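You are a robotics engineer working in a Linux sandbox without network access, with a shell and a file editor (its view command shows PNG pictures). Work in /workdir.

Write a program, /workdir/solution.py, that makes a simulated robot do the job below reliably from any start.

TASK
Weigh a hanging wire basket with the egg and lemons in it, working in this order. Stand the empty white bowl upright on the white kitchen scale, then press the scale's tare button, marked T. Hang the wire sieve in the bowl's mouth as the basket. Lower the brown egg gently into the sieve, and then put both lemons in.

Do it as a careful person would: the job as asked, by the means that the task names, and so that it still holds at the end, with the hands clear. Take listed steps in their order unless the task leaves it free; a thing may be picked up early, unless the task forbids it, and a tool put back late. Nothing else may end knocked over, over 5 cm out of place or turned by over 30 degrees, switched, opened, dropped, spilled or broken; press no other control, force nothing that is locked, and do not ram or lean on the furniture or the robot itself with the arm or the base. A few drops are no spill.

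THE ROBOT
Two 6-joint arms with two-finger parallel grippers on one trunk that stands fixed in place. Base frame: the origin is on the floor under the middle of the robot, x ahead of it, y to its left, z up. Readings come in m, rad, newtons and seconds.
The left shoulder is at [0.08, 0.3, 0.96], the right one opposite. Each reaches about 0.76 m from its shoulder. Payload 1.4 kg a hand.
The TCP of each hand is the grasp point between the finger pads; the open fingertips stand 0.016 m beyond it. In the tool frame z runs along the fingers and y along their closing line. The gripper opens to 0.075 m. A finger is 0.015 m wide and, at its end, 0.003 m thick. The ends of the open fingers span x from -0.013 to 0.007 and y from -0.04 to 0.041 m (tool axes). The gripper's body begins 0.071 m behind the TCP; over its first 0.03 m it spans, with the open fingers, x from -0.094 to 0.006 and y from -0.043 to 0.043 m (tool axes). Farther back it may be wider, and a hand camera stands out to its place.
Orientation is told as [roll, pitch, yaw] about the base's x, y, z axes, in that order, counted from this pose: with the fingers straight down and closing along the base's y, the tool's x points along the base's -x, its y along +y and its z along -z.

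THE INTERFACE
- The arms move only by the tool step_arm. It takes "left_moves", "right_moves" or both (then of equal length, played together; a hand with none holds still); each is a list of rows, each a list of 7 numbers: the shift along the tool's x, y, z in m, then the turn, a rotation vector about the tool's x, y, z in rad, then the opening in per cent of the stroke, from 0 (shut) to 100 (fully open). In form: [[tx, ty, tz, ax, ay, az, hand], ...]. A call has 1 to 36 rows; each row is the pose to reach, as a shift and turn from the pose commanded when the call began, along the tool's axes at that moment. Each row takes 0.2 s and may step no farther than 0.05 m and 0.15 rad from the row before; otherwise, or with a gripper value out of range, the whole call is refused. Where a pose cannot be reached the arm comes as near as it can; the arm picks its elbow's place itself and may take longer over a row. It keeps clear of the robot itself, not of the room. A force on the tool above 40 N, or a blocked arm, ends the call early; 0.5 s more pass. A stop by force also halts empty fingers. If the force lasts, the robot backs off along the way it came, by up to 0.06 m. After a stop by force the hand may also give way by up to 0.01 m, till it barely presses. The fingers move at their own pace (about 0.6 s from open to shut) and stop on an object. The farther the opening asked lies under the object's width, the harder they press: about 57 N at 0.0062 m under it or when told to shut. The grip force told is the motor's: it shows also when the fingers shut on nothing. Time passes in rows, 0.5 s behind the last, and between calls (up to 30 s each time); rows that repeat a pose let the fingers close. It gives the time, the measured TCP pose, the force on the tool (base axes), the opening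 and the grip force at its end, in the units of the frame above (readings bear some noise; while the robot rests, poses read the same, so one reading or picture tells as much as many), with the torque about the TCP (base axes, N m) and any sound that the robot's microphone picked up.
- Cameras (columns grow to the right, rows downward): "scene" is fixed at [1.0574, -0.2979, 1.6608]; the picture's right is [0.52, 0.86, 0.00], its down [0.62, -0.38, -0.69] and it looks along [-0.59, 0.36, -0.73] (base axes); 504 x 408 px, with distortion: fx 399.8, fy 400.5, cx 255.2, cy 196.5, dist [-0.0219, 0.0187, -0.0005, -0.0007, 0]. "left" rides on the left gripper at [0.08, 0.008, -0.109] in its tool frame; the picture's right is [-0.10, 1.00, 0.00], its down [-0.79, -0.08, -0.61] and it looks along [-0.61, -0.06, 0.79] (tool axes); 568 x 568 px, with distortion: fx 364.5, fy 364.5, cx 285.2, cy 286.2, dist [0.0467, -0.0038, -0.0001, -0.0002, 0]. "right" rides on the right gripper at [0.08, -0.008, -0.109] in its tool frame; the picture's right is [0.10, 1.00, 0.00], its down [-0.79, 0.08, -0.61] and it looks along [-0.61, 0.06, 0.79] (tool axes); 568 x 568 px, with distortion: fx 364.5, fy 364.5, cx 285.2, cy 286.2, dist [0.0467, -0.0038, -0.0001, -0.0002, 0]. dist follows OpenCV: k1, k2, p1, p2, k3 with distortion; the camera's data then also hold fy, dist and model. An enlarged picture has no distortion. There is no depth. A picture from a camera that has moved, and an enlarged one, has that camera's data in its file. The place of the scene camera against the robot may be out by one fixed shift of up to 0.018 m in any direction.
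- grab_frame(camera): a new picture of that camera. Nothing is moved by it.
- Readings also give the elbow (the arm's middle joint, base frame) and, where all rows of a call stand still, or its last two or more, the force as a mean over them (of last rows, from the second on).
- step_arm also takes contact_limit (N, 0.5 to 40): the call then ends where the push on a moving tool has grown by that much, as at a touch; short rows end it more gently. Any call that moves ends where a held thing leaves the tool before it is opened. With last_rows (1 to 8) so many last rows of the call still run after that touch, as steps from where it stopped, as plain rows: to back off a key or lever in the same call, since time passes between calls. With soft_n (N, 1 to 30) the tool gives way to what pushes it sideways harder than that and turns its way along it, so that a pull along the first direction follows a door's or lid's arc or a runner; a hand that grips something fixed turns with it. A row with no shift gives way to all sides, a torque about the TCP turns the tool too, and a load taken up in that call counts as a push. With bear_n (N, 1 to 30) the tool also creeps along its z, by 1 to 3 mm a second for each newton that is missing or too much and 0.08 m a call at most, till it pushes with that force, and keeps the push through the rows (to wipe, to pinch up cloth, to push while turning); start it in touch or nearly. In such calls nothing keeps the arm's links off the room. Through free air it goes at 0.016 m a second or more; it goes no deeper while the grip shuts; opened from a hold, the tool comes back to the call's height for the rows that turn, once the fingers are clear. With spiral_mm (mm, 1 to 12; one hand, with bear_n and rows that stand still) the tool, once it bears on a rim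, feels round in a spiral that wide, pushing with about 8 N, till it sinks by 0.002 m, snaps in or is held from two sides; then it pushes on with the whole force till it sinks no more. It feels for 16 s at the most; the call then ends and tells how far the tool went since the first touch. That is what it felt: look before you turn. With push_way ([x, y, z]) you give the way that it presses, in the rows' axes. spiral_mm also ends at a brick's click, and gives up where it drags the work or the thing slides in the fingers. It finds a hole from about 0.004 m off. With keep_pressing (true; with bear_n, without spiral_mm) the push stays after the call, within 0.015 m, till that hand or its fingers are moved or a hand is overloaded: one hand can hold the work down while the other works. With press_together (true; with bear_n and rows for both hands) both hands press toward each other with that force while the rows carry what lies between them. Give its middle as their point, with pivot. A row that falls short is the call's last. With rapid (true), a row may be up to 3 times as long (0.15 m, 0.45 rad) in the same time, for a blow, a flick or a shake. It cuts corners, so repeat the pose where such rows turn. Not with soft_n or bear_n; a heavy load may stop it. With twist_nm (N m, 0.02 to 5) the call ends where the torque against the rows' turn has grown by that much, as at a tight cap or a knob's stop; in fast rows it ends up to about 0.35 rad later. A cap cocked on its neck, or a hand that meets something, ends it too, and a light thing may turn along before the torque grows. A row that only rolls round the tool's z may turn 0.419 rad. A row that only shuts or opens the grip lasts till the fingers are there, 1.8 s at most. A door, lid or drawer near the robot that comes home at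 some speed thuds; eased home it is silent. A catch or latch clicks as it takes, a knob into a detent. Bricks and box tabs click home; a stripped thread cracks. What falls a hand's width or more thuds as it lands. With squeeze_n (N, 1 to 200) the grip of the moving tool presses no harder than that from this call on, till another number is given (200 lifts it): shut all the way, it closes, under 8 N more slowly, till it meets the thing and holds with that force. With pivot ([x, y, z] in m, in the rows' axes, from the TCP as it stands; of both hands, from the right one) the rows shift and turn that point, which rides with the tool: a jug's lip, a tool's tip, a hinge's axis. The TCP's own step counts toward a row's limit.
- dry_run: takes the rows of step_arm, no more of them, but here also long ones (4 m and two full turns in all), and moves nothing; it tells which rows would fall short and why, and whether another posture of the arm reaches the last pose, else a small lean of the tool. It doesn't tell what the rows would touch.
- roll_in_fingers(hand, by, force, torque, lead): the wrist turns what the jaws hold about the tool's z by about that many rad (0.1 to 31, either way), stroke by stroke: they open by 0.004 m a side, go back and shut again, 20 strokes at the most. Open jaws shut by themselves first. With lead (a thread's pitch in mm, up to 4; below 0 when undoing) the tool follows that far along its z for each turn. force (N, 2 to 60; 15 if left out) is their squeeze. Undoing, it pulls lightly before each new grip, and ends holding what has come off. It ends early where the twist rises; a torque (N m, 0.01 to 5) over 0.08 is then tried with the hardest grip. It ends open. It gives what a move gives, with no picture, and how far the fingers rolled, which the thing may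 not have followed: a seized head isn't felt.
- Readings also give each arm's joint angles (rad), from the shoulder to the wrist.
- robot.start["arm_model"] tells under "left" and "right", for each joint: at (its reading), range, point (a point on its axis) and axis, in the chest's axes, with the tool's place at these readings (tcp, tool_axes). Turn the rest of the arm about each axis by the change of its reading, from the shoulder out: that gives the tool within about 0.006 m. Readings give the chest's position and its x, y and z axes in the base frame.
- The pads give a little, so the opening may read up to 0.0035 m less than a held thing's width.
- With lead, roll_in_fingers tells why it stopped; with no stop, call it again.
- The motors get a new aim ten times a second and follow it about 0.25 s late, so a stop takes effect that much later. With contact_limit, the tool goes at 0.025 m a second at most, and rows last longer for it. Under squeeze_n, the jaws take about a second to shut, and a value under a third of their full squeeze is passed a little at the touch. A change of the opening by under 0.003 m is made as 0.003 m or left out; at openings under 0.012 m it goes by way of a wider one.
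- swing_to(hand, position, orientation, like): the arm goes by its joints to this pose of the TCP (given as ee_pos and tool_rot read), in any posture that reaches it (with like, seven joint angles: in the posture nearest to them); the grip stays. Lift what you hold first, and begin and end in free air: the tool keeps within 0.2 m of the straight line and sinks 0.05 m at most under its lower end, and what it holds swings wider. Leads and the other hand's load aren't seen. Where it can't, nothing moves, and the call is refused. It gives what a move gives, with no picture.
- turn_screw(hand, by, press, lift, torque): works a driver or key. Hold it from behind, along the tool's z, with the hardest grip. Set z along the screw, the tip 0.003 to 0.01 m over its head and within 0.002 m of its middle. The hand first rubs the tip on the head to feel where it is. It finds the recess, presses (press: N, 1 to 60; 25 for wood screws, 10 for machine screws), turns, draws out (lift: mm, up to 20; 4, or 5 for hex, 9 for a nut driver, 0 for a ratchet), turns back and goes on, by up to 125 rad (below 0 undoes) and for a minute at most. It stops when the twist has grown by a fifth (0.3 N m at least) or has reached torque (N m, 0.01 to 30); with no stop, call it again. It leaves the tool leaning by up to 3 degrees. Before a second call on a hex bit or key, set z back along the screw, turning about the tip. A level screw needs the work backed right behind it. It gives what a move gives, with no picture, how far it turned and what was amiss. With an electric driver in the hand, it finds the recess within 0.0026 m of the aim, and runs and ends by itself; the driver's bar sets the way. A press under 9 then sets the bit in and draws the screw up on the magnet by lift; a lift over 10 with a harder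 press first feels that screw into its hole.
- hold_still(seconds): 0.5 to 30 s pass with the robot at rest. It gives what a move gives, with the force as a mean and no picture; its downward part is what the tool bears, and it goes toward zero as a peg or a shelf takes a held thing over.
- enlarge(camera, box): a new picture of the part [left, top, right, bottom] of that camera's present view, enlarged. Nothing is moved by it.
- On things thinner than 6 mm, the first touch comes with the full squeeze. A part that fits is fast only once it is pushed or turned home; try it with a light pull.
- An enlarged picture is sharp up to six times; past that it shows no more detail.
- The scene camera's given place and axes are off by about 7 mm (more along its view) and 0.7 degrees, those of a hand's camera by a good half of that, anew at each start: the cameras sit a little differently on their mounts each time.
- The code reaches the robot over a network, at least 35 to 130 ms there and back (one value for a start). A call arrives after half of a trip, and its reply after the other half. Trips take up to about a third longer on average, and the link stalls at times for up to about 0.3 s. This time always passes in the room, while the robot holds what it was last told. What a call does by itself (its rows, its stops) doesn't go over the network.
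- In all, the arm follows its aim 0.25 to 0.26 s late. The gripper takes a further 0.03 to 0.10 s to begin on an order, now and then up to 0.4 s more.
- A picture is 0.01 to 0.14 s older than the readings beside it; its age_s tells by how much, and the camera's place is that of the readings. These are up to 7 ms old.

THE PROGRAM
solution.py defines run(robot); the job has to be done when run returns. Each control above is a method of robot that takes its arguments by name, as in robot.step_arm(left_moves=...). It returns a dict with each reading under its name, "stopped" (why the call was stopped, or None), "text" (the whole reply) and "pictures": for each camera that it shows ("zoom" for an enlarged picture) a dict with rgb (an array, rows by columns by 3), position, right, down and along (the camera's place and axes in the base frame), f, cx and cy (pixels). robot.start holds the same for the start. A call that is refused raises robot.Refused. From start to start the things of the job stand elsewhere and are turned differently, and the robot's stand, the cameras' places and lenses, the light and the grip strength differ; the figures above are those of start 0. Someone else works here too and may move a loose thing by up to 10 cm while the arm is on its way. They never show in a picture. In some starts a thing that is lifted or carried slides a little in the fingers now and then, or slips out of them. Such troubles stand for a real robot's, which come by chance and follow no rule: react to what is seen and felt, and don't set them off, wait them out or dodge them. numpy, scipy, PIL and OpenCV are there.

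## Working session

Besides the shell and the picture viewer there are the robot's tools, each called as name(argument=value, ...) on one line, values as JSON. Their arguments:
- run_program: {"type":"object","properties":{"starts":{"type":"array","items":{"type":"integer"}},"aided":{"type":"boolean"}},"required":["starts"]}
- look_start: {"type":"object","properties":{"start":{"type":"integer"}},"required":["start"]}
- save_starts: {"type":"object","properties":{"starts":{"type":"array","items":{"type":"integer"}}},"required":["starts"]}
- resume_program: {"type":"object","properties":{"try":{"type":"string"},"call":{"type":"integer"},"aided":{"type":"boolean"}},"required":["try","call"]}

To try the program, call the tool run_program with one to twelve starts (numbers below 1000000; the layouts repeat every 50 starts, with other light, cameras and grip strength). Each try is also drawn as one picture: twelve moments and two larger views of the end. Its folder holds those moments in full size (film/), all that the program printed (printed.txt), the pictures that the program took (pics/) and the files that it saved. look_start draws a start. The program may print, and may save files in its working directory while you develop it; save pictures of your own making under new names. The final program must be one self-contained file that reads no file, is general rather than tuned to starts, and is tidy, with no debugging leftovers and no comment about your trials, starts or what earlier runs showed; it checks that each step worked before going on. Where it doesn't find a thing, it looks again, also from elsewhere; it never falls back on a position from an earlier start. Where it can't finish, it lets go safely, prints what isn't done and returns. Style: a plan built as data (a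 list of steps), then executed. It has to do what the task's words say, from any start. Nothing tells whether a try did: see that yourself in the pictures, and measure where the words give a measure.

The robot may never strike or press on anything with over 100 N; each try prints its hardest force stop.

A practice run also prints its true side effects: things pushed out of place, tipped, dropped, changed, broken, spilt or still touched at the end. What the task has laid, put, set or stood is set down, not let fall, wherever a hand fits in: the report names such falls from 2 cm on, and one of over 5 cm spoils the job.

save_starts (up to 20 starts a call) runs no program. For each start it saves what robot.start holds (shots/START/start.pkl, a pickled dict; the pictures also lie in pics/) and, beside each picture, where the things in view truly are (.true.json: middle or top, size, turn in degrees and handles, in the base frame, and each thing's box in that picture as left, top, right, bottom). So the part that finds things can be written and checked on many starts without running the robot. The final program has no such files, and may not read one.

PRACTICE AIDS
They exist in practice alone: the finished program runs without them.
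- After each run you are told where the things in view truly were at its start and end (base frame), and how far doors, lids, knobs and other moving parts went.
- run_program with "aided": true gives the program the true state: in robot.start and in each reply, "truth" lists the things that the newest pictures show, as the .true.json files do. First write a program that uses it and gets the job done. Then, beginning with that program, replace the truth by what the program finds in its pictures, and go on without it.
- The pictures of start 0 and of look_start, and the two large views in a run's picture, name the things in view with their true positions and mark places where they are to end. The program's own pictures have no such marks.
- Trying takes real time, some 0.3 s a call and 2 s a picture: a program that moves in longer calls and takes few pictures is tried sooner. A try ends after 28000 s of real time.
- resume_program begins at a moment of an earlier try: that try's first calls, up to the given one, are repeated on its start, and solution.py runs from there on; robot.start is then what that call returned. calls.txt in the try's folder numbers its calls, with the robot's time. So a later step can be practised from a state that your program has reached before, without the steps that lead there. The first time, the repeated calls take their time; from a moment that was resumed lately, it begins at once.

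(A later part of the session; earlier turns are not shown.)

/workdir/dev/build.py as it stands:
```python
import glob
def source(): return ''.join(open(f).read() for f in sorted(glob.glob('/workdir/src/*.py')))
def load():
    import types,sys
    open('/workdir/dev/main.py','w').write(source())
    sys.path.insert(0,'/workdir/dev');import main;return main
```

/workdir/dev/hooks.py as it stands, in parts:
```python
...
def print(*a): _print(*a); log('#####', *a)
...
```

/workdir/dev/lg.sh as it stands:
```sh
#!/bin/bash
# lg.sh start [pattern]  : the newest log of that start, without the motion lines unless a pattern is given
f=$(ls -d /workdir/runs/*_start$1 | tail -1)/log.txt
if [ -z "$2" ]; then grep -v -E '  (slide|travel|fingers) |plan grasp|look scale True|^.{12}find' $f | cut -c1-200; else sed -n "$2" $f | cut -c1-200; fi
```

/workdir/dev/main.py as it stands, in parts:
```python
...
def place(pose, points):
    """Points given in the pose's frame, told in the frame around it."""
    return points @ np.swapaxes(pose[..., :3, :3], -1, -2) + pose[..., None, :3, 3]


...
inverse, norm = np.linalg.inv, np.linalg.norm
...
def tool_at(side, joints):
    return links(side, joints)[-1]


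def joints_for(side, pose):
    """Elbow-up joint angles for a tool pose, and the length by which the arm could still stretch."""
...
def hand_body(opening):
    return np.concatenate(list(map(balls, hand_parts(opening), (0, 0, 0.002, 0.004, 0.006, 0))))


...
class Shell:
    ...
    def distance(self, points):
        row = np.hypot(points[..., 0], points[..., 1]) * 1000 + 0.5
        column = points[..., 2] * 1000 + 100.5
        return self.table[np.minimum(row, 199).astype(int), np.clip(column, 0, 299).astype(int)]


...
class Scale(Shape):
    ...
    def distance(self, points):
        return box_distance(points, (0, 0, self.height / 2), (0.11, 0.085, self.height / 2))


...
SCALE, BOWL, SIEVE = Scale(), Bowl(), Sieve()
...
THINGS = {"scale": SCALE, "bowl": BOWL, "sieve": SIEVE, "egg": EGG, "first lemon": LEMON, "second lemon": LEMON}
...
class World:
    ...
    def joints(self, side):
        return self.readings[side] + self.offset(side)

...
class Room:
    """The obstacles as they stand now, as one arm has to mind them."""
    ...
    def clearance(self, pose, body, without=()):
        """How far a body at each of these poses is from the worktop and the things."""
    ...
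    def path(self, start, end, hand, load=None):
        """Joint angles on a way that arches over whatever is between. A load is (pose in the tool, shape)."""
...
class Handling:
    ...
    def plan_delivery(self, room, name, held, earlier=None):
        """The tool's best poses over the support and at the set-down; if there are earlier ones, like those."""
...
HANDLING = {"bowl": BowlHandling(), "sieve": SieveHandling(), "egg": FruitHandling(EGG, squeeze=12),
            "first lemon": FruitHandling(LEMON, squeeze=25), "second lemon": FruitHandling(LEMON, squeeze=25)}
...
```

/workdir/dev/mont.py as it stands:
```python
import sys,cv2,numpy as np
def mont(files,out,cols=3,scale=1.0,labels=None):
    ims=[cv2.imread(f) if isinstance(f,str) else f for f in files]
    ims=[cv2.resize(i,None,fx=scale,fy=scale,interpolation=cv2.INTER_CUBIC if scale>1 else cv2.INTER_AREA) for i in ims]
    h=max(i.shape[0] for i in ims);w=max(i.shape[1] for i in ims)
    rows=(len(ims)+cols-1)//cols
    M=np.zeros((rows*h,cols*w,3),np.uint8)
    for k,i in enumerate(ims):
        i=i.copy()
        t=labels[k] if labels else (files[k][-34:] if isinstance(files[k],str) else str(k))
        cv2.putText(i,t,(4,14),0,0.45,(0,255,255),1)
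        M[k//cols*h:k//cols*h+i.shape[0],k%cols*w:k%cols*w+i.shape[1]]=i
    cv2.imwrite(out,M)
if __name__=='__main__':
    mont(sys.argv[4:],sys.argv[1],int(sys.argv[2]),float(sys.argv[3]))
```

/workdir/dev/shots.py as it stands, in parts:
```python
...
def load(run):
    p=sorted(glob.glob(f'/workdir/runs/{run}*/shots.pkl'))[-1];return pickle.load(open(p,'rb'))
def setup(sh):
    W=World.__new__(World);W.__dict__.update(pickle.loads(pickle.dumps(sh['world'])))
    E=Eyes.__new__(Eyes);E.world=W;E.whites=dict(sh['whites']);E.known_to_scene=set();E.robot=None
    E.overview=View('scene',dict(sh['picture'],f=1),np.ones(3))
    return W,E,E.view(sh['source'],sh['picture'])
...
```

```bash
cd /workdir/dev && grep -n "" ../runs/009_start0/log.txt | sed -n '/hang the sieve/,$p' | cut -c1-200 | head -30
```

```text
181:[143 132.5] ##### hang the sieve in the bowl
182:[144 132.5]    !! None [('2.00 times; it has an f, cx and cy of its own', '')]
183:[144 132.5] look sieve True [s144:1.00/0.89/1.2] at [ 668.6 -187.   901. ] yaw 0 tilt 5.8 err [0.9 1.9 2.9]
184:[144 132.5] plan grasp sieve left 5134.5 tilt 63
185:[144 132.5] plan grasp sieve right 0.4 tilt 50
186:[145 137.5]   fingers right 65 F [-0.5 -0.8 -1.6] w 65.0 g 0.0 moved [0.4 0.5 0.7]
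187:[146 142.1]   travel right to [ 465.5 -189.8 1008.6] tilt 50 off [0.4 2.5 2.7] 0.9 F [5.8 2.1 2.2] w 65.0 g 0.0
188:[147 142.1]    !! None [('2.00 times; it has an f, cx and cy of its own', '')]
189:[148 142.1]    !! None [('taken', '')]
190:[148 142.1] look sieve True [s147:1.00/0.91/1.3 r148:0.81/0.86/1.5] at [ 668.7 -187.5  900.9] yaw 0 tilt 6.0 err [0.9 1.4 2.7]
191:[148 142.1] plan grasp sieve right 0.4 tilt 50
192:[149 144.8]   slide right by [-0.3 -5.5 -5.6] 1deg -> off [-0.5 -0.3  0.4] 0.4 F [3.3 1.1 2. ] w 65.0 g 0.1
193:[150 146.1]   slide right by [ 27.2   0.8 -23. ] 0deg -> off [-5.  -2.6 -1.2] 0.7 F [-4.6  0.3 -0.8] w 65.0 g 0.0
194:[151 146.1]    !! None [('2.00 times; it has an f, cx and cy of its own', '')]
195:[152 146.1]    !! None [('taken', '')]
196:[152 146.1] look sieve True [s151:1.00/0.91/1.3 r152:0.70/0.94/1.9] at [ 669.5 -187.   900.8] yaw 0 tilt 6.1 err [1.6 1.9 2.4]
197:[153 147.8]   slide right by [ 22.5   3.  -15.2] 1deg -> off [ 0.9 -0.8  1.3] 0.2 F [-8.2 -0.9 -2.2] w 65.0 g 0.0
198:[154 148.8]   slide right by [ 8.2  1.  -9. ] 0deg -> off [-0.8  1.  -0.8] 0.1 F [-6.7 -1.6 -1. ] w 65.0 g 0.1
199:[155 148.8]    !! None [('2.00 times; it has an f, cx and cy of its own', '')]
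200:[156 148.8]    !! None [('taken', '')]
201:[156 148.8] look sieve True [s155:0.93/0.95/1.2 r156:0.67/0.99/1.2] at [ 670.  -187.   900.8] yaw 0 tilt 6.2 err [2.  2.  2.2]
202:[157 151.7]   fingers right 0 F [-2.  -0.6  0.1] w 25.5 g 56.3 moved [2.5 0.5 1. ]
203:[158 153.0]   slide right by [ 0.  0. 30.] 0deg -> off [ -6.2  -2.3 -19.1] 3.1 F [-1.4 -1.2 -3.9] w 25.5 g 56.8
204:[159 153.0]    !! None [('2.00 times; it has an f, cx and cy of its own', '')]
205:[160 153.0]    !! None [('taken', '')]
206:[160 153.0] look sieve True [s159:0.62/0.90/0.6 r160:0.38/0.95/0.8 r160:0.36/0.94/1.5] at [ 661.1 -191.2  905.3] yaw 0 tilt 3.2 err [2.7 0.4 4.3] held [-47.6  -1.6 155.3] [   0.3 -135.9   -0.8]
207:[160 153.0] plan delivery sieve 0.1 tilt 44 rel [ 0. -0. 27.]
208:[161 156.8]    !! stopped in row 8 (right hand): the held thing left the tool; the commanded pose is now the measured one [('stopped in row 8 (right hand)', 'the held thing left the tool; the comm
209:[161 156.8] Traceback (most recent call last):
210:  File "solution.py", line 1463, in run
```

```bash
cd /workdir/dev && ./lg.sh 2 | cut -c1-190
```

```text
[  2   4.0] ##### find the things
[ 35  45.3] ##### stand the bowl on the scale
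[ 37  45.3] look bowl True [s37:1.00/0.95/0.5] at [579.4 147.8 900.4] yaw 0 tilt 0.1 err [ -0.6 -12.2   0.4]
[ 42  57.8] look bowl True [s42:1.00/0.95/0.4 l41:0.73/0.93/1.0] at [580.  148.1 900.4] yaw 0 tilt 0.1 err [  0.  -11.9   0.4]
[ 45  61.4] look bowl True [s45:0.88/0.94/0.5 l44:0.62/0.78/0.6] at [580.1 148.  900.4] yaw 0 tilt 0.0 err [  0.1 -12.    0.4]
[ 51  65.5] look bowl True [s51:0.78/0.96/0.5 l50:0.42/0.60/0.5] at [580.1 148.  900.4] yaw 0 tilt 0.0 err [  0.1 -12.    0.4]
[ 56  71.2] look bowl True [s56:0.82/0.96/1.2 l55:0.33/0.95/0.9 l55:0.40/0.83/0.5] at [575.8 146.6 918.9] yaw -1 tilt 3.0 err [ -0.2 -10.4   1.9] held [40.  58.4 52.3] [ -61.9 -123.7    8.3]
[ 56  71.2] plan delivery bowl 0.0 tilt 42 rel [17.5  0.3 18. ]
[ 59  78.0] look bowl True [s59:0.83/1.00/0.7 l58:0.40/0.79/0.5 l58:0.40/0.83/0.6 l58:0.40/0.75/0.8 l58:0.40/0.83/0.9] at [583.3 -43.  948.6] yaw -27 tilt 2.2 err [ -0.7 -11.    1.6] held [3
[ 60  78.0] plan delivery bowl 0.2 tilt 41 rel [16.3  1.  18. ]
[ 64  81.8] look bowl True [s64:0.83/0.96/0.1 l63:0.40/0.79/0.5 l63:0.40/0.92/0.7 l63:0.40/0.88/0.6 l63:0.38/0.83/0.9] at [573.7 -50.8 922.6] yaw -29 tilt 0.6 err [ -1.3 -11.8   0.6] held [3
[ 74  93.9] look bowl True [s74:1.00/1.00/0.3 l73:0.93/1.00/0.6] at [579.9 -56.1 917.5] yaw -29 tilt 0.3 err [ -2.1 -12.1  -0.5]
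[ 75  99.9] ##### press the tare button
[ 90 116.0]    !! None [('heard', 'click')]
[ 94 119.3]    !! None [('heard', 'click')]
[ 99 125.1] digits 1
[ 99 125.1] ##### hang the sieve in the bowl
[100 125.1] look bowl True [s100:1.00/0.93/0.7] at [580.  -55.8 917.5] yaw -29 tilt 0.3 err [ -2.  -11.8  -0.5]
[101 125.1] look sieve True [s101:1.00/0.94/0.8] at [ 667.3 -249.1  900.3] yaw -1 tilt 5.9 err [-0.5 -8.5  2. ]
[105 131.9] look sieve True [s105:0.90/0.88/0.9 r104:0.78/0.83/1.9 r104:0.79/0.87/1.9] at [ 666.6 -250.1  900.1] yaw -1 tilt 6.1 err [-1.3 -9.8  1.6]
[109 136.3] look sieve True [s109:0.79/0.86/1.3 r108:0.66/0.85/1.6 r108:0.66/0.86/1.6] at [ 666.7 -249.8  900. ] yaw -1 tilt 6.2 err [-1.3 -9.5  1.5]
[109 136.3] ##### setback: the sieve has moved
[112 141.2] ##### hang the sieve in the bowl
[113 141.2] look bowl True [s113:1.00/1.00/0.9] at [579.7 -56.  917.5] yaw -29 tilt 0.3 err [ -2.3 -12.   -0.5]
[114 141.2] look sieve True [s114:1.00/0.89/1.2] at [ 666.7 -249.8  900. ] yaw -1 tilt 6.2 err [-1.3 -9.5  1.5]
[118 147.0] look sieve True [s118:0.90/0.88/1.3 r117:0.72/0.90/1.1] at [ 667.  -249.5  900. ] yaw -1 tilt 6.2 err [-1.  -9.1  1.5]
[122 151.2] look sieve True [s122:0.80/0.85/1.3 r121:0.70/0.97/0.9] at [ 667.  -249.6  900. ] yaw -1 tilt 6.2 err [-1.  -9.3  1.5]
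[129 156.1] look sieve True [s129:0.70/0.81/1.3 r128:0.67/0.96/0.4] at [ 667.  -249.7  900. ] yaw -1 tilt 6.2 err [-1.  -9.4  1.5]
[134 161.5] look sieve True [s134:0.63/0.76/0.8 s134:0.63/0.79/0.9 r133:0.30/1.00/0.5 r133:0.29/1.00/0.5] at [ 662.3 -249.7  920. ] yaw -1 tilt 3.3 err [-0.2 -8.7  1.8] held [-75.9  -0.5 142
[134 161.5] plan delivery sieve 0.0 tilt 35 rel [ 0.  0. 27.]
[137 165.2] look sieve True [s137:0.61/0.90/1.2 r136:0.31/1.00/0.3 r136:0.31/1.00/1.4] at [ 583.2  -57.9 1019.2] yaw 1 tilt 2.1 err [ 2.8 -7.3  3.4] held [-76.4  -0.2 142.8] [  -0.2 -144.9  
[138 165.2] look bowl True [s138:0.50/1.00/2.4 r136:0.38/0.35/1.2 r136:0.35/0.86/2.0] at [580.2 -55.3 917.9] yaw -29 tilt 0.2 err [ -0.8 -13.3  -0.1]
[138 165.2] plan delivery sieve 0.0 tilt 35 rel [ 0.  0. 27.]
[142 168.8] look sieve True [s142:0.61/1.00/1.1 r141:0.30/0.97/0.4 r141:0.26/0.92/0.5] at [581.6 -53.1 965.1] yaw -0 tilt 0.8 err [ 2.8 -7.6  5.5] held [-76.    0.3 141.3] [   0.2 -143.9   -
[152 185.9] look sieve True [s152:0.93/0.52/0.7 s152:0.94/0.77/1.1 r151:0.53/0.70/0.3 r151:0.55/0.80/1.5 r151:0.53/0.58/2.3 r151:0.52/0.85/2.1] at [580.7 -52.4 952.3] yaw 0 tilt 2.7 err [-2.
[153 191.8] ##### lower the egg into the sieve
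[161 191.8] look sieve True [s154:1.00/0.74/2.5 s156:1.00/0.77/3.2 s157:0.89/0.57/94.7 s158:1.00/0.50/96.2 s159:0.88/0.70/119.0 s160:1.00/0.54/44.2 s161:1.00/0.52/91.0] at [580.7 -52.4 952.3
[162 191.8] look egg True [s162:1.00/0.81/0.4 s162:1.00/0.84/0.5] at [ 417.1 -197.1  920.7] yaw 63 tilt 2.2 err [-2.9 -7.1  0.7]
[162 191.8] plan delivery egg 18.1 tilt 52 rel [  9.  -20.5  27.2]
[162 191.8] plan delivery egg 15.6 tilt 40 rel [ 4.   1.2 29.8]
[166 207.4] look egg True [s166:1.00/0.81/0.4 r165:1.00/0.81/1.0] at [ 416.9 -196.3  920.8] yaw 63 tilt 2.2 err [-3.1 -6.3  0.8]
[170 211.2] look egg True [s170:0.47/1.00/0.7 r169:1.00/0.81/0.8] at [ 416.8 -196.   920.8] yaw 62 tilt 2.2 err [-3.2 -6.   0.8]
[181 213.6] look egg True [s174:0.00/0.00/0.0 r173:1.00/0.75/0.9 s176:1.00/0.00/87.6 s177:0.78/0.00/82.4 s178:0.41/0.00/67.3 s179:0.72/0.00/65.4 s180:1.00/0.00/94.6 s181:0.44/0.00/58.9 r173:
[186 220.7] look egg True [s186:0.00/0.00/0.0 r185:0.50/0.88/0.3] at [ 416.8 -194.3  947.8] yaw 64 tilt 1.4 err [-3.2 -5.3  0.8] held [-5.6 -0.4  2.2] [  -3.4 -175.    -0.6]
[186 220.7] plan delivery egg 16.4 tilt 40 rel [ 3.7 -1.1 30.2]
[189 228.9] look egg True [s189:0.34/1.00/0.6 r188:0.50/0.88/0.4 r188:0.50/0.88/0.5] at [ 546.9  -70.1 1082.3] yaw 25 tilt 41.1 err [ 0.9 -7.1  1.3] held [-6.  -0.2  3.1] [  -3.3 -175.7   -0
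[190 228.9] look sieve True [s190:0.86/0.77/1.0 r188:0.51/0.80/1.9 r188:0.51/0.73/2.5] at [581.8 -51.5 953.2] yaw 0 tilt 2.5 err [-1.4 -8.7 -1.4]
[190 228.9] plan delivery egg 16.0 tilt 40 rel [ 4.7  1.6 30.7]
[194 235.3] look egg True [s194:0.38/1.00/0.5 r193:0.47/0.00/0.3 r193:0.50/0.00/1.1 r193:0.50/0.00/0.4] at [ 576.1  -52.6 1013. ] yaw 25 tilt 40.4 err [ 1.1 -8.6  1. ] held [-6.  -0.1  3.4] 
[203 252.8] look sieve True [s203:0.88/0.83/0.8 r202:0.41/0.76/1.3 r202:0.41/0.76/1.5] at [581.7 -51.4 953.4] yaw 0 tilt 2.6 err [-1.4 -8.7 -1.1]
[204 252.8] look egg True [s204:1.00/1.00/0.6 r202:1.00/0.94/0.5 r202:1.00/0.91/0.7] at [587.5 -42.3 980.7] yaw 30 tilt 27.7 err [ 0.5 -9.3 -1.3]
[205 259.0] ##### put the first lemon in
[213 259.0] look sieve True [s206:1.00/0.76/2.5 s206:1.00/0.72/2.7 s208:1.00/0.79/3.9 s209:0.89/0.62/109.9 s210:0.89/0.67/140.9 s211:0.88/0.73/137.3 s212:1.00/0.51/87.2 s213:1.00/0.56/44.5] 
[214 259.0] look first lemon True [s214:1.00/0.91/0.3] at [408.1 213.6 928.4] yaw 64 tilt 0.4 err [ 3.1 -9.4 -0.6]
[214 259.0] plan delivery first lemon 34.6 tilt 62 rel [ -0.2 -32.1  66.4]
[214 259.0] plan delivery first lemon 33.6 tilt 39 rel [-14.  -27.4  63.7]
[218 278.6] look first lemon True [s218:1.00/0.84/0.5 r217:1.00/0.31/0.7 r217:1.00/0.75/2.2] at [407.3 214.1 928.9] yaw 65 tilt 1.2 err [ 2.3 -8.9 -0.1]
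[222 282.1] look first lemon True [s222:0.69/0.95/0.8 r221:1.00/0.59/0.9 r221:1.00/0.62/0.9] at [407.3 214.1 928.9] yaw 65 tilt 1.2 err [ 2.3 -8.9 -0.1]
[227 285.3] look first lemon True [s227:0.31/0.90/0.9 r226:0.88/0.68/1.0 r226:0.88/0.64/1.0] at [406.7 214.2 928.8] yaw 65 tilt 1.2 err [ 1.7 -8.8 -0.2]
[232 291.2] look first lemon True [s232:0.31/0.90/0.6 r231:0.53/0.47/0.5 r231:0.53/1.00/1.2 r231:0.53/0.59/0.9 r231:0.53/1.00/1.4] at [410.  214.9 957.2] yaw 64 tilt 4.3 err [ 4.  -7.1  2.2]
[232 291.2] plan delivery first lemon 34.7 tilt 40 rel [-11.1 -23.8  66.9]
[235 301.6] look first lemon True [s235:0.44/0.79/0.8 r234:0.53/0.94/0.5 r234:0.53/0.94/0.4] at [ 509.4  -79.  1089.9] yaw 25 tilt 11.6 err [ 0.4 -9.  -1.1] held [-10.9   1.7   1. ] [  -1.1 
[236 301.6] look sieve True [s236:0.74/0.80/1.0 r234:0.53/0.89/2.4 r234:0.53/0.91/2.4] at [580.9 -51.8 953.4] yaw 1 tilt 2.6 err [-2.3 -9.4 -1.1]
[236 301.6] plan delivery first lemon 34.8 tilt 40 rel [-10.7 -22.9  67.4]
[241 309.6] look first lemon True [s241:0.47/0.87/0.6 r240:0.53/1.00/0.5 r240:0.53/0.94/0.6] at [ 555.2  -77.7 1042.9] yaw 24 tilt 12.9 err [ 0.2 -9.7 -2.1] held [-11.3   1.8   1.3] [  -1.1 
[250 324.0] look sieve True [s250:1.00/0.71/2.2 r249:0.50/0.72/0.9 r249:0.50/0.92/2.7] at [581.  -51.8 954. ] yaw 1 tilt 2.9 err [-2.4 -9.5  0.2]
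[251 324.0] look first lemon True [s251:1.00/0.62/0.7 s251:1.00/0.97/1.1 r249:1.00/0.16/0.8 r249:1.00/0.84/2.1 r249:1.00/0.00/0.6 r249:1.00/0.09/0.4] at [ 583.5  -70.3 1011.5] yaw 12 tilt 11
[252 324.0] look egg True [s252:0.66/0.24/0.2 s252:0.72/0.35/0.6 r249:0.62/0.10/0.2 r249:0.84/0.89/0.9] at [588.3 -24.4 974.7] yaw 43 tilt 21.9 err [  0.3 -13.4  -9.3]
[253 328.1] ##### put the second lemon in
[254 328.1] look sieve True [s254:1.00/0.87/3.9] at [580.9 -52.  954.1] yaw 1 tilt 2.9 err [-2.4 -9.7  0.3]
[255 328.1] look second lemon True [s255:1.00/0.84/0.6] at [446.2 107.5 929. ] yaw -77 tilt 0.1 err [  0.2 -10.5   1. ]
[255 328.1] plan delivery second lemon 42.8 tilt 50 rel [-27.4  26.1  84.4]
[255 328.1] plan delivery second lemon 39.7 tilt 62 rel [-0.6 43.7 76. ]
[259 344.3] look second lemon True [s259:0.53/0.82/0.4 l258:1.00/0.97/0.8] at [446.2 107.7 928.8] yaw -77 tilt 0.1 err [  0.2 -10.3   0.8]
[262 347.2] look second lemon True [s262:0.25/1.00/0.4 l261:1.00/0.97/0.6] at [446.2 107.8 928.8] yaw -78 tilt 0.2 err [  0.2 -10.2   0.8]
[275 351.4] look second lemon True [s268:0.00/0.00/0.0 l267:1.00/0.69/0.3 l267:1.00/0.75/0.6 s270:0.38/0.08/14.0 s271:0.41/0.00/0.0 s272:0.41/0.00/0.0 s273:0.66/0.00/0.0 s274:0.72/0.00/0.0 s
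[280 357.9] look second lemon True [s280:0.00/0.00/0.0 l279:0.50/0.69/0.8] at [447.9 107.4 959.1] yaw -78 tilt 2.1 err [ 0.9 -9.6 -0.9] held [-4.4 -0.1 -0.1] [   1.6 -159.7   -0.8]
[280 357.9] plan delivery second lemon 42.3 tilt 50 rel [-20.6  30.3  83.8]
[283 367.2] look second lemon True [s283:0.22/1.00/0.6 l282:0.53/0.88/0.5] at [ 551.4  -16.3 1090.8] yaw -52 tilt 34.1 err [  2.4 -13.3  -0.2] held [-4.6 -0.2  0.7] [   1.4 -158.3   -0.7]
[284 367.2] look sieve True [s284:0.45/0.78/2.0 s284:0.45/0.80/2.0 l282:0.53/0.85/3.9 l282:0.51/0.90/3.9] at [581.3 -49.2 955.3] yaw 1 tilt 3.7 err [-2.7 -7.6  0.7]
[284 367.2] plan delivery second lemon 42.0 tilt 49 rel [-22.1  29.2  83.3]
[289 374.9] look second lemon True [s289:0.25/1.00/0.9 l288:0.34/0.82/0.3] at [ 556.3  -17.1 1068.6] yaw -52 tilt 31.7 err [  1.3 -12.1  -3.4] held [-4.4 -0.1  1. ] [   1.4 -157.9   -0.7]
[299 393.7] look sieve True [s299:0.81/0.86/3.5 l298:0.44/0.93/1.3] at [581.3 -49.2 955.2] yaw 1 tilt 3.7 err [-2.7 -7.7  0.7]
[306 393.7] look second lemon True [s300:0.81/0.00/0.4 s300:1.00/0.00/0.6 l298:0.72/0.74/0.9 l298:0.72/0.78/0.8 s302:0.66/0.81/1.4 s303:0.78/0.00/1.8 s304:1.00/0.00/1.4 s305:0.75/0.00/0.8 s3
[314 393.7] look egg False [s307:1.00/0.31/0.3 s307:1.00/0.00/0.7 l298:0.00/0.00/0.0 s309:0.66/0.67/1.4 s310:0.06/1.00/2.4 s311:0.72/0.00/1.3 s312:0.34/0.36/1.7 s313:0.72/0.00/2.0 s314:0.81/
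[314 393.7] ##### setback: the egg is not where it was
[317 400.0] ##### find the things
[341 411.0] look egg True [s334:0.66/0.62/0.4 s334:0.69/0.64/0.4 r333:0.47/0.13/0.5 r333:0.47/0.40/0.5 s336:0.62/0.55/2.4 s337:0.19/1.00/17.1 s338:0.78/0.00/31.0 s339:0.72/0.00/20.3 s340:0.0
[351 419.7] look egg True [s344:0.69/0.59/0.7 s344:0.69/0.68/0.7 r343:0.00/0.00/0.0 s346:0.62/0.65/3.3 s347:0.19/1.00/17.2 s348:0.81/0.00/31.8 s349:0.59/0.00/27.0 s350:0.00/0.00/0.0 s351:0.5
```

```bash
cd /workdir/dev && cat > t_path.py <<'E'
from shots import *
S={s['call']:s for s in load('009_start0')}
W,E,v=setup(S[160])
side='right';name='sieve'
room=Room(W,side)
plan=HANDLING[name].plan_delivery(room,name,W.poses[name])
q=room.path(W.joints(side),joints_for(side,plan.over)[0],hand_body(W.openings[side]),(W.poses[name],THINGS[name]))
T=tool_at(side,q)
for k,t in enumerate(T):
    if k%3: continue
    P=t@W.poses[name];pts=place(P,SIEVE.body[:,:3])
    print(k,P[:3,3]*1e3,round(float(room.clearance(P,SIEVE.body))*1e3),{n:round(float(THINGS[n].distance(place(inverse(room.poses[n]),pts)).min())*1e3) for n in ('scale','bowl')})
E
python3 t_path.py; tail -5 ../runs/009_start0/calls.txt; cat ../runs/009_start0/printed.txt | tail -8; cd /workdir; python3 dev/mont.py view/a.png 4 0.8 $(for s in 0 1 2 3 4 5 6 7 8 9 10 11; do ls shots/$s/pics/*scene.png; done)
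```

```text
0 [ 660.1 -190.4  904.1] -127 {'scale': 52, 'bowl': 47}
3 [ 661.3 -174.4  913.3] -110 {'scale': 42, 'bowl': 32}
6 [ 661.4 -158.3  922.6] -98 {'scale': 34, 'bowl': 16}
9 [ 660.5 -142.4  931.9] -70 {'scale': 30, 'bowl': 4}
12 [ 658.5 -126.7  941.2] -30 {'scale': 32, 'bowl': -1}
15 [ 655.5 -111.2  950.5] -3 {'scale': 35, 'bowl': -1}
18 [651.4 -96.1 959.8] -4 {'scale': 44, 'bowl': -1}
21 [646.4 -81.3 968.9] -3 {'scale': 53, 'bowl': 0}
24 [640.5 -67.  978. ] -2 {'scale': 62, 'bowl': 1}
27 [633.6 -53.2 986.9] -4 {'scale': 71, 'bowl': -1}
30 [625.9 -40.  995.7] -3 {'scale': 80, 'bowl': 0}
33 [ 617.4  -27.3 1004.3] -3 {'scale': 89, 'bowl': -1}
36 [ 608.1  -15.4 1012.6] 14 {'scale': 97, 'bowl': 16}
39 [ 598.2   -4.1 1020.7] 24 {'scale': 105, 'bowl': 27}
157 151.7 s step_arm
158 153.0 s step_arm
159 153.1 s enlarge
160 153.2 s grab_frame
161 156.8 s step_arm
    self.follow(way, CARRYING if load else FREE)
    ~~~~~~~~~~~^^^^^^^^^^^^^^^^^^^^^^^^^^^^^^^^^
  File "solution.py", line 1152, in follow
    reply = self.play(steps, np.full(len(steps), self.opening), **options)
  File "solution.py", line 1137, in play
    raise Setback(f"the {self.side} arm stopped: {reply['stopped']}")
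<run_path>.Setback: the right arm stopped: stopped in row 8 (right hand): the held thing left the tool; the commanded pose is now the measured one
```

View /workdir/view/a.png

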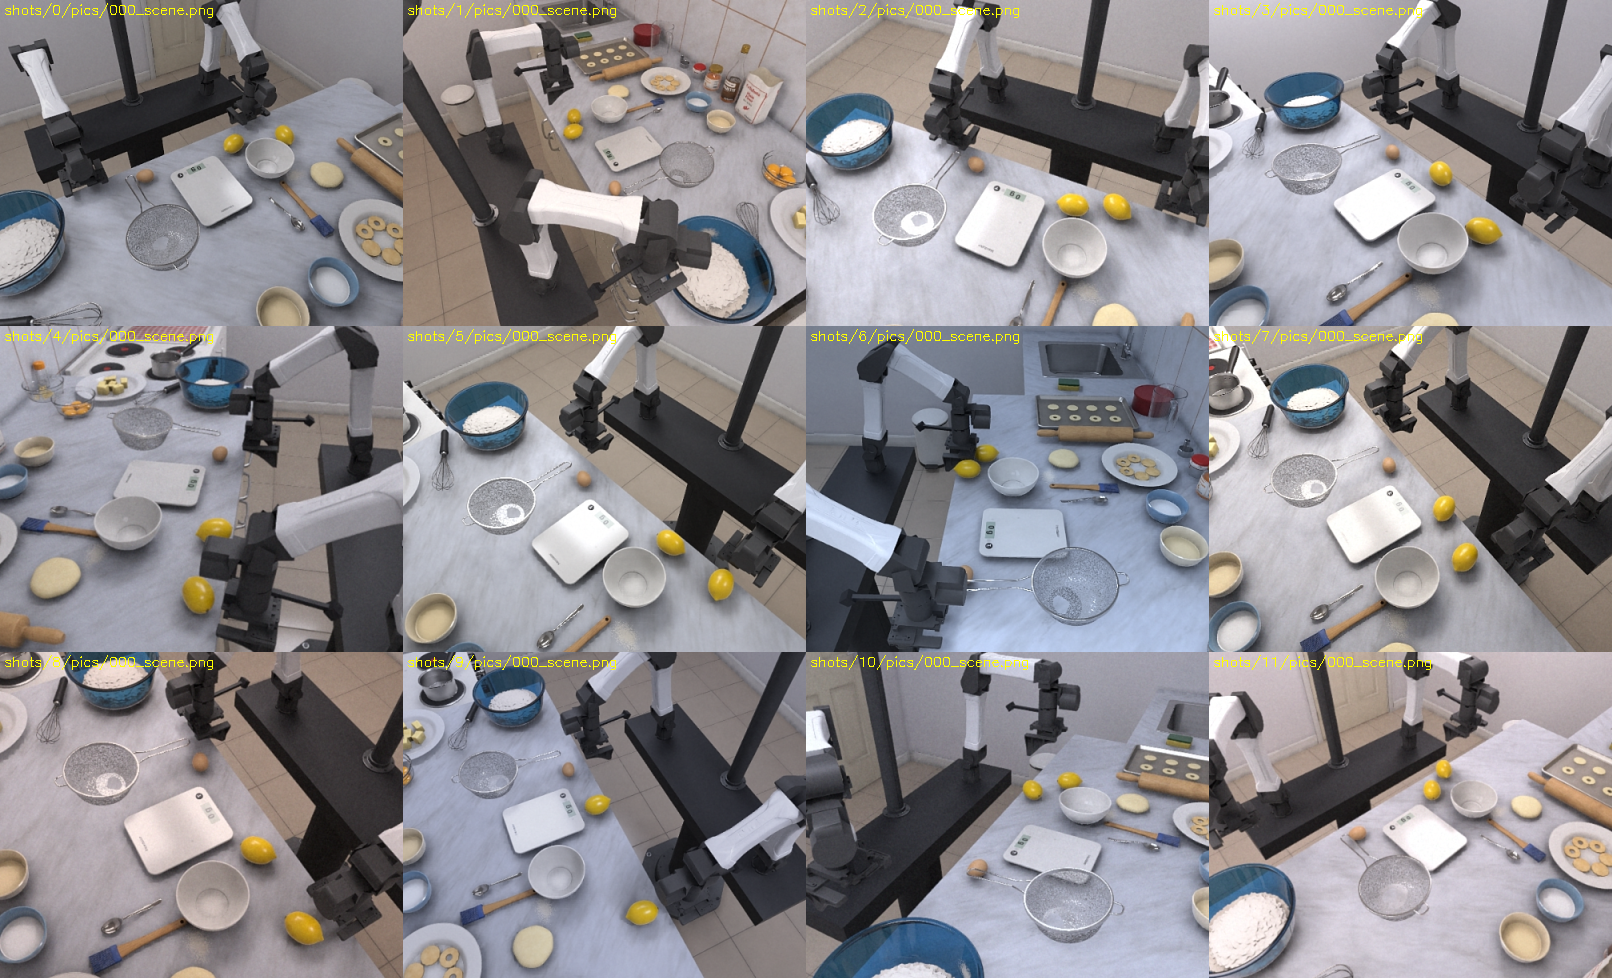

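```bash
cd /workdir/dev && cat > t_rest.py <<'E'
from shots import *
for run in sys.argv[1:]:
    last=None
    for s in load(run):
        T=s['truth']
        if not T or 'sieve' not in s['world']['poses']: continue
        sv=[t for t in T if t['name']=='sieve']
        if not sv or sv[0]['centre'][2]<.99 or s['world']['holders']['sieve']: continue
        P=s['world']['poses']['sieve'];c=np.array(sv[0]['centre']);b=c-P[:3,:3]@(-.0625,0,.0545)
        o=[(t['name'][0],tuple(((np.array(t['centre'])-b)*1e3).round()),t.get('yaw')) for t in T if t['name'] in('egg','lemon') and norm(np.array(t['centre'])-b)<.075]
        bw=[np.array(t['centre'])-b for t in T if t['name']=='cereal bowl']
        k=str(o)
        if k!=last: print(run,s['call'],(b*1e3).round(),'bowl',[(x*1e3).round() for x in bw],[(a,[int(v) for v in p],y) for a,p,y in o]);last=k
print([t for t in T if t['name'] in('sieve','lemon')][:2])
E
python3 t_rest.py 010_start1 010_start2 | cut -c1-420 | awk 'NR%1==0' | head -40; python3 shots.py 010_start2 5 0.56 165 173 193 202 217 221 226 231 249 251 252 267 279 298 300
```

```text
010_start1 152 [543.   4. 952.] bowl [array([ 3.,  2., -0.])] []
010_start1 188 [546.   6. 956.] bowl [array([-0.,  0., -4.])] [('e', [-3, -9, 62], -34.0)]
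010_start1 197 [546.   6. 956.] bowl [array([-0.,  0., -4.])] [('e', [11, 7, 26], -45.0)]
010_start1 199 [546.   6. 957.] bowl [array([-0.,  0., -5.])] [('e', [11, 7, 25], -45.0)]
010_start1 223 [546.   6. 956.] bowl [array([-0., -1., -4.])] [('e', [6, 16, 26], -44.0)]
010_start1 229 [547.   6. 956.] bowl [array([-1., -1., -4.])] [('e', [5, 16, 26], -44.0)]
010_start1 239 [547.   5. 956.] bowl [array([-1.,  0., -4.])] [('e', [-8, 35, 26], -98.0), ('l', [-3, -11, 34], None)]
010_start1 241 [547.   5. 956.] bowl [array([-1.,  0., -4.])] [('e', [-8, 35, 26], -99.0), ('l', [-4, -11, 34], None)]
010_start1 243 [547.   5. 956.] bowl [array([-1.,  0., -4.])] [('e', [-9, 36, 26], -100.0), ('l', [-4, -11, 34], None)]
010_start1 244 [547.   5. 956.] bowl [array([-1.,  0., -4.])] [('e', [-9, 36, 26], -100.0), ('l', [-5, -11, 34], None)]
010_start1 245 [547.   5. 956.] bowl [array([-1.,  0., -4.])] [('e', [-7, 34, 26], -96.0), ('l', [-5, -13, 34], None)]
010_start1 246 [547.   5. 956.] bowl [array([-1.,  0., -4.])] [('e', [-8, 34, 25], -97.0), ('l', [-7, -17, 34], None)]
010_start1 247 [547.   5. 956.] bowl [array([-1.,  0., -4.])] [('e', [-8, 34, 25], -97.0), ('l', [-7, -18, 34], None)]
010_start1 248 [547.   5. 956.] bowl [array([-1.,  0., -4.])] [('e', [-8, 34, 25], -97.0), ('l', [-7, -17, 34], None)]
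010_start1 253 [547.   5. 956.] bowl [array([-1.,  0., -4.])] [('e', [-8, 35, 26], -97.0), ('l', [-19, -12, 33], None)]
010_start1 303 [546.   7. 955.] bowl [array([ 0., -2., -3.])] [('e', [-7, 33, 27], -97.0), ('l', [-18, -14, 34], None)]
010_start1 306 [546.   6. 955.] bowl [array([ 0., -1., -3.])] [('e', [-7, 34, 27], -97.0), ('l', [-18, -13, 34], None)]
010_start1 308 [547.   6. 956.] bowl [array([-1., -1., -4.])] [('e', [-8, 34, 26], -97.0), ('l', [-19, -13, 33], None)]
010_start1 344 [ 571. -105.  973.] bowl [array([-15.,  54., -11.])] [('e', [7, 51, 12], -86.0), ('l', [-20, 10, 17], None)]
010_start1 346 [ 571. -105.  973.] bowl [array([-15.,  54., -11.])] [('e', [7, 51, 12], -85.0), ('l', [-20, 10, 17], None)]
010_start1 347 [ 571. -105.  973.] bowl [array([-15.,  54., -11.])] [('e', [7, 51, 12], -84.0), ('l', [-20, 10, 17], None)]
010_start1 348 [ 571. -105.  973.] bowl [array([-15.,  54., -11.])] [('e', [7, 51, 12], -83.0), ('l', [-20, 10, 17], None)]
010_start2 151 [581. -45. 952.] bowl [array([ 3.,  2., -0.])] []
010_start2 193 [583. -43. 955.] bowl [array([ 1., -0., -3.])] [('e', [-8, -1, 57], -47.0)]
010_start2 202 [583. -43. 955.] bowl [array([ 1., -0., -3.])] [('e', [4, 10, 27], -57.0)]
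010_start2 206 [583. -43. 954.] bowl [array([ 1., -0., -2.])] [('e', [4, 10, 28], -57.0)]
010_start2 240 [583. -42. 955.] bowl [array([ 1., -1., -3.])] [('e', [4, 9, 27], -57.0)]
010_start2 249 [583. -42. 954.] bowl [array([ 1., -1., -2.])] [('e', [5, 31, 30], -58.0), ('l', [-11, -26, 35], None)]
010_start2 288 [584. -42. 955.] bowl [array([ 0., -1., -3.])] [('e', [4, 31, 29], -58.0), ('l', [-12, -26, 34], None)]
010_start2 298 [584. -42. 955.] bowl [array([ 0., -1., -3.])] [('e', [32, 5, 30], -57.0), ('l', [-9, 29, 43], None), ('l', [-15, -27, 34], None)]
[{'name': 'sieve', 'centre': [0.519, -0.045, 1.006], 'size': [0.347, 0.17, 0.093], 'yaw': -178.0, 'tilt': 2, 'foot_top_z': [0.952, 1.06], 'handles': [[0.411, -0.049, 1.023]]}, {'name': 'lemon', 'centre': [0.575, -0.013, 0.998], 'corners': [[0.602, -0.031, 1.007], [0.598, 0.01, 1.004], [0.549, 0.005, 0.993], [0.551, -0.034, 0.989]], 'top_z': 1.034}]
```

View /workdir/view/a.png

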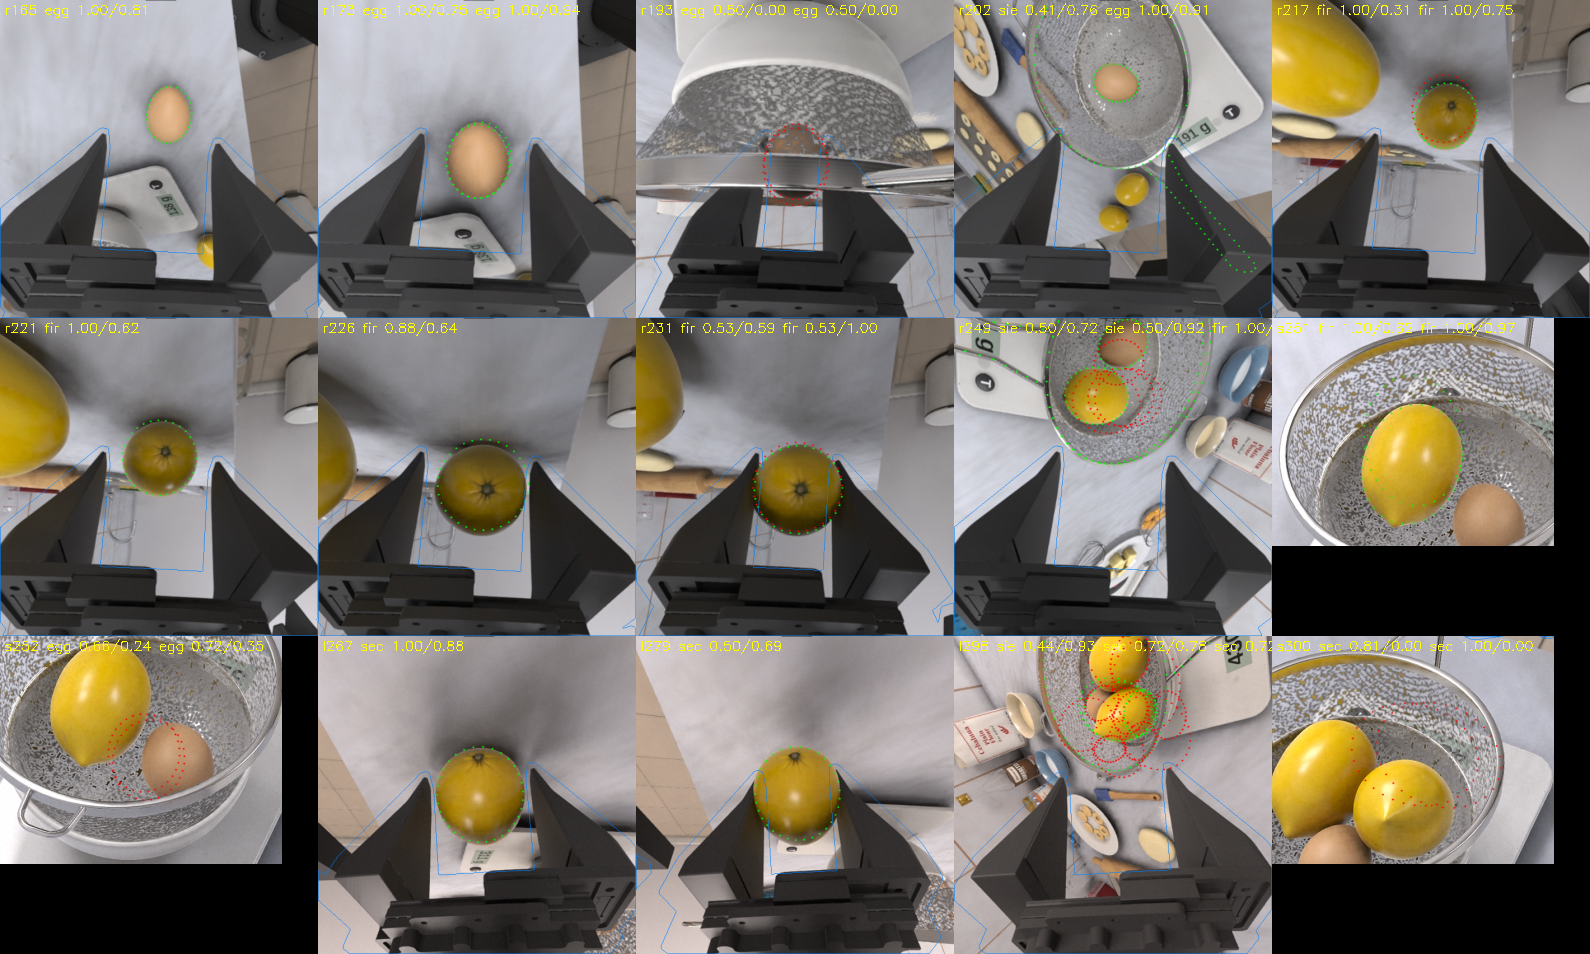

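```bash
cd /workdir/dev && cat > t_chan.py <<'E'
from shots import *
ims=[];lab=[]
for a in sys.argv[1:]:
    run,c=a.split(':');sh=[s for s in load(run) if s['call']==int(c)][0]
    W,E,v=setup(sh);r,g,b=np.moveaxis(v.colour,-1,0)
    def cm(x,lo,hi): return cv2.applyColorMap(np.uint8(np.clip((x-lo)/(hi-lo),0,1)*255),cv2.COLORMAP_TURBO)
    ims+=[lib.bgr(v.picture['rgb'])[:410],cm(g-b,0,.4)[:410],cm(r-g,0,.2)[:410]];lab+=[a,'g-b 0..0.4','r-g 0..0.2']
mont(ims,'/workdir/view/a.png',6,.46,lab)
E
python3 t_chan.py 010_start2:226 010_start2:173 010_start2:298 010_start2:252 010_start1:329 010_start1:344 010_start1:303 010_start2:162
```

```text
(no output)
```

View /workdir/view/a.png

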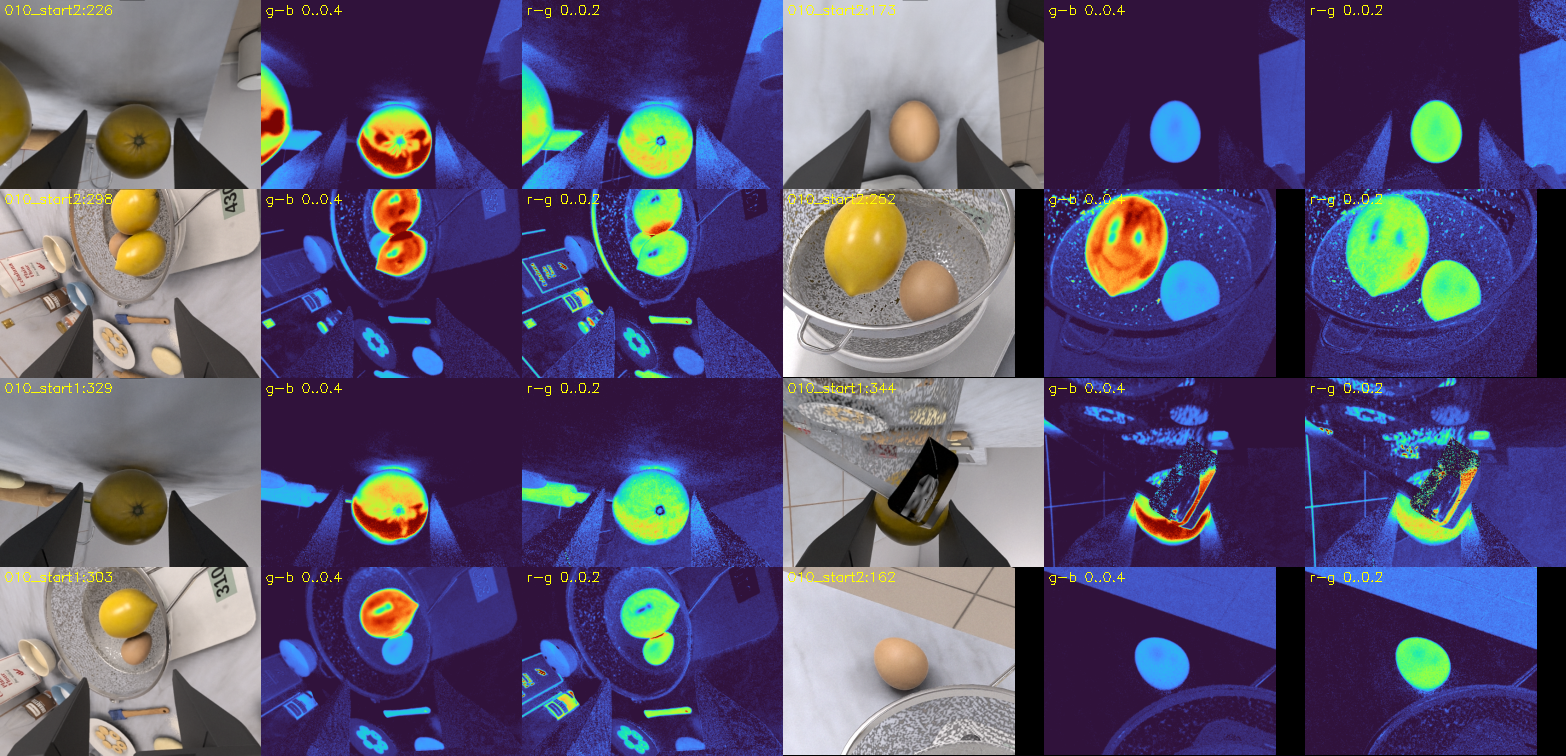

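```bash
cd /workdir/dev && python3 shots.py 010_start2 3 1.0 154 206 254 151 188 234
```

```text
(no output)
```

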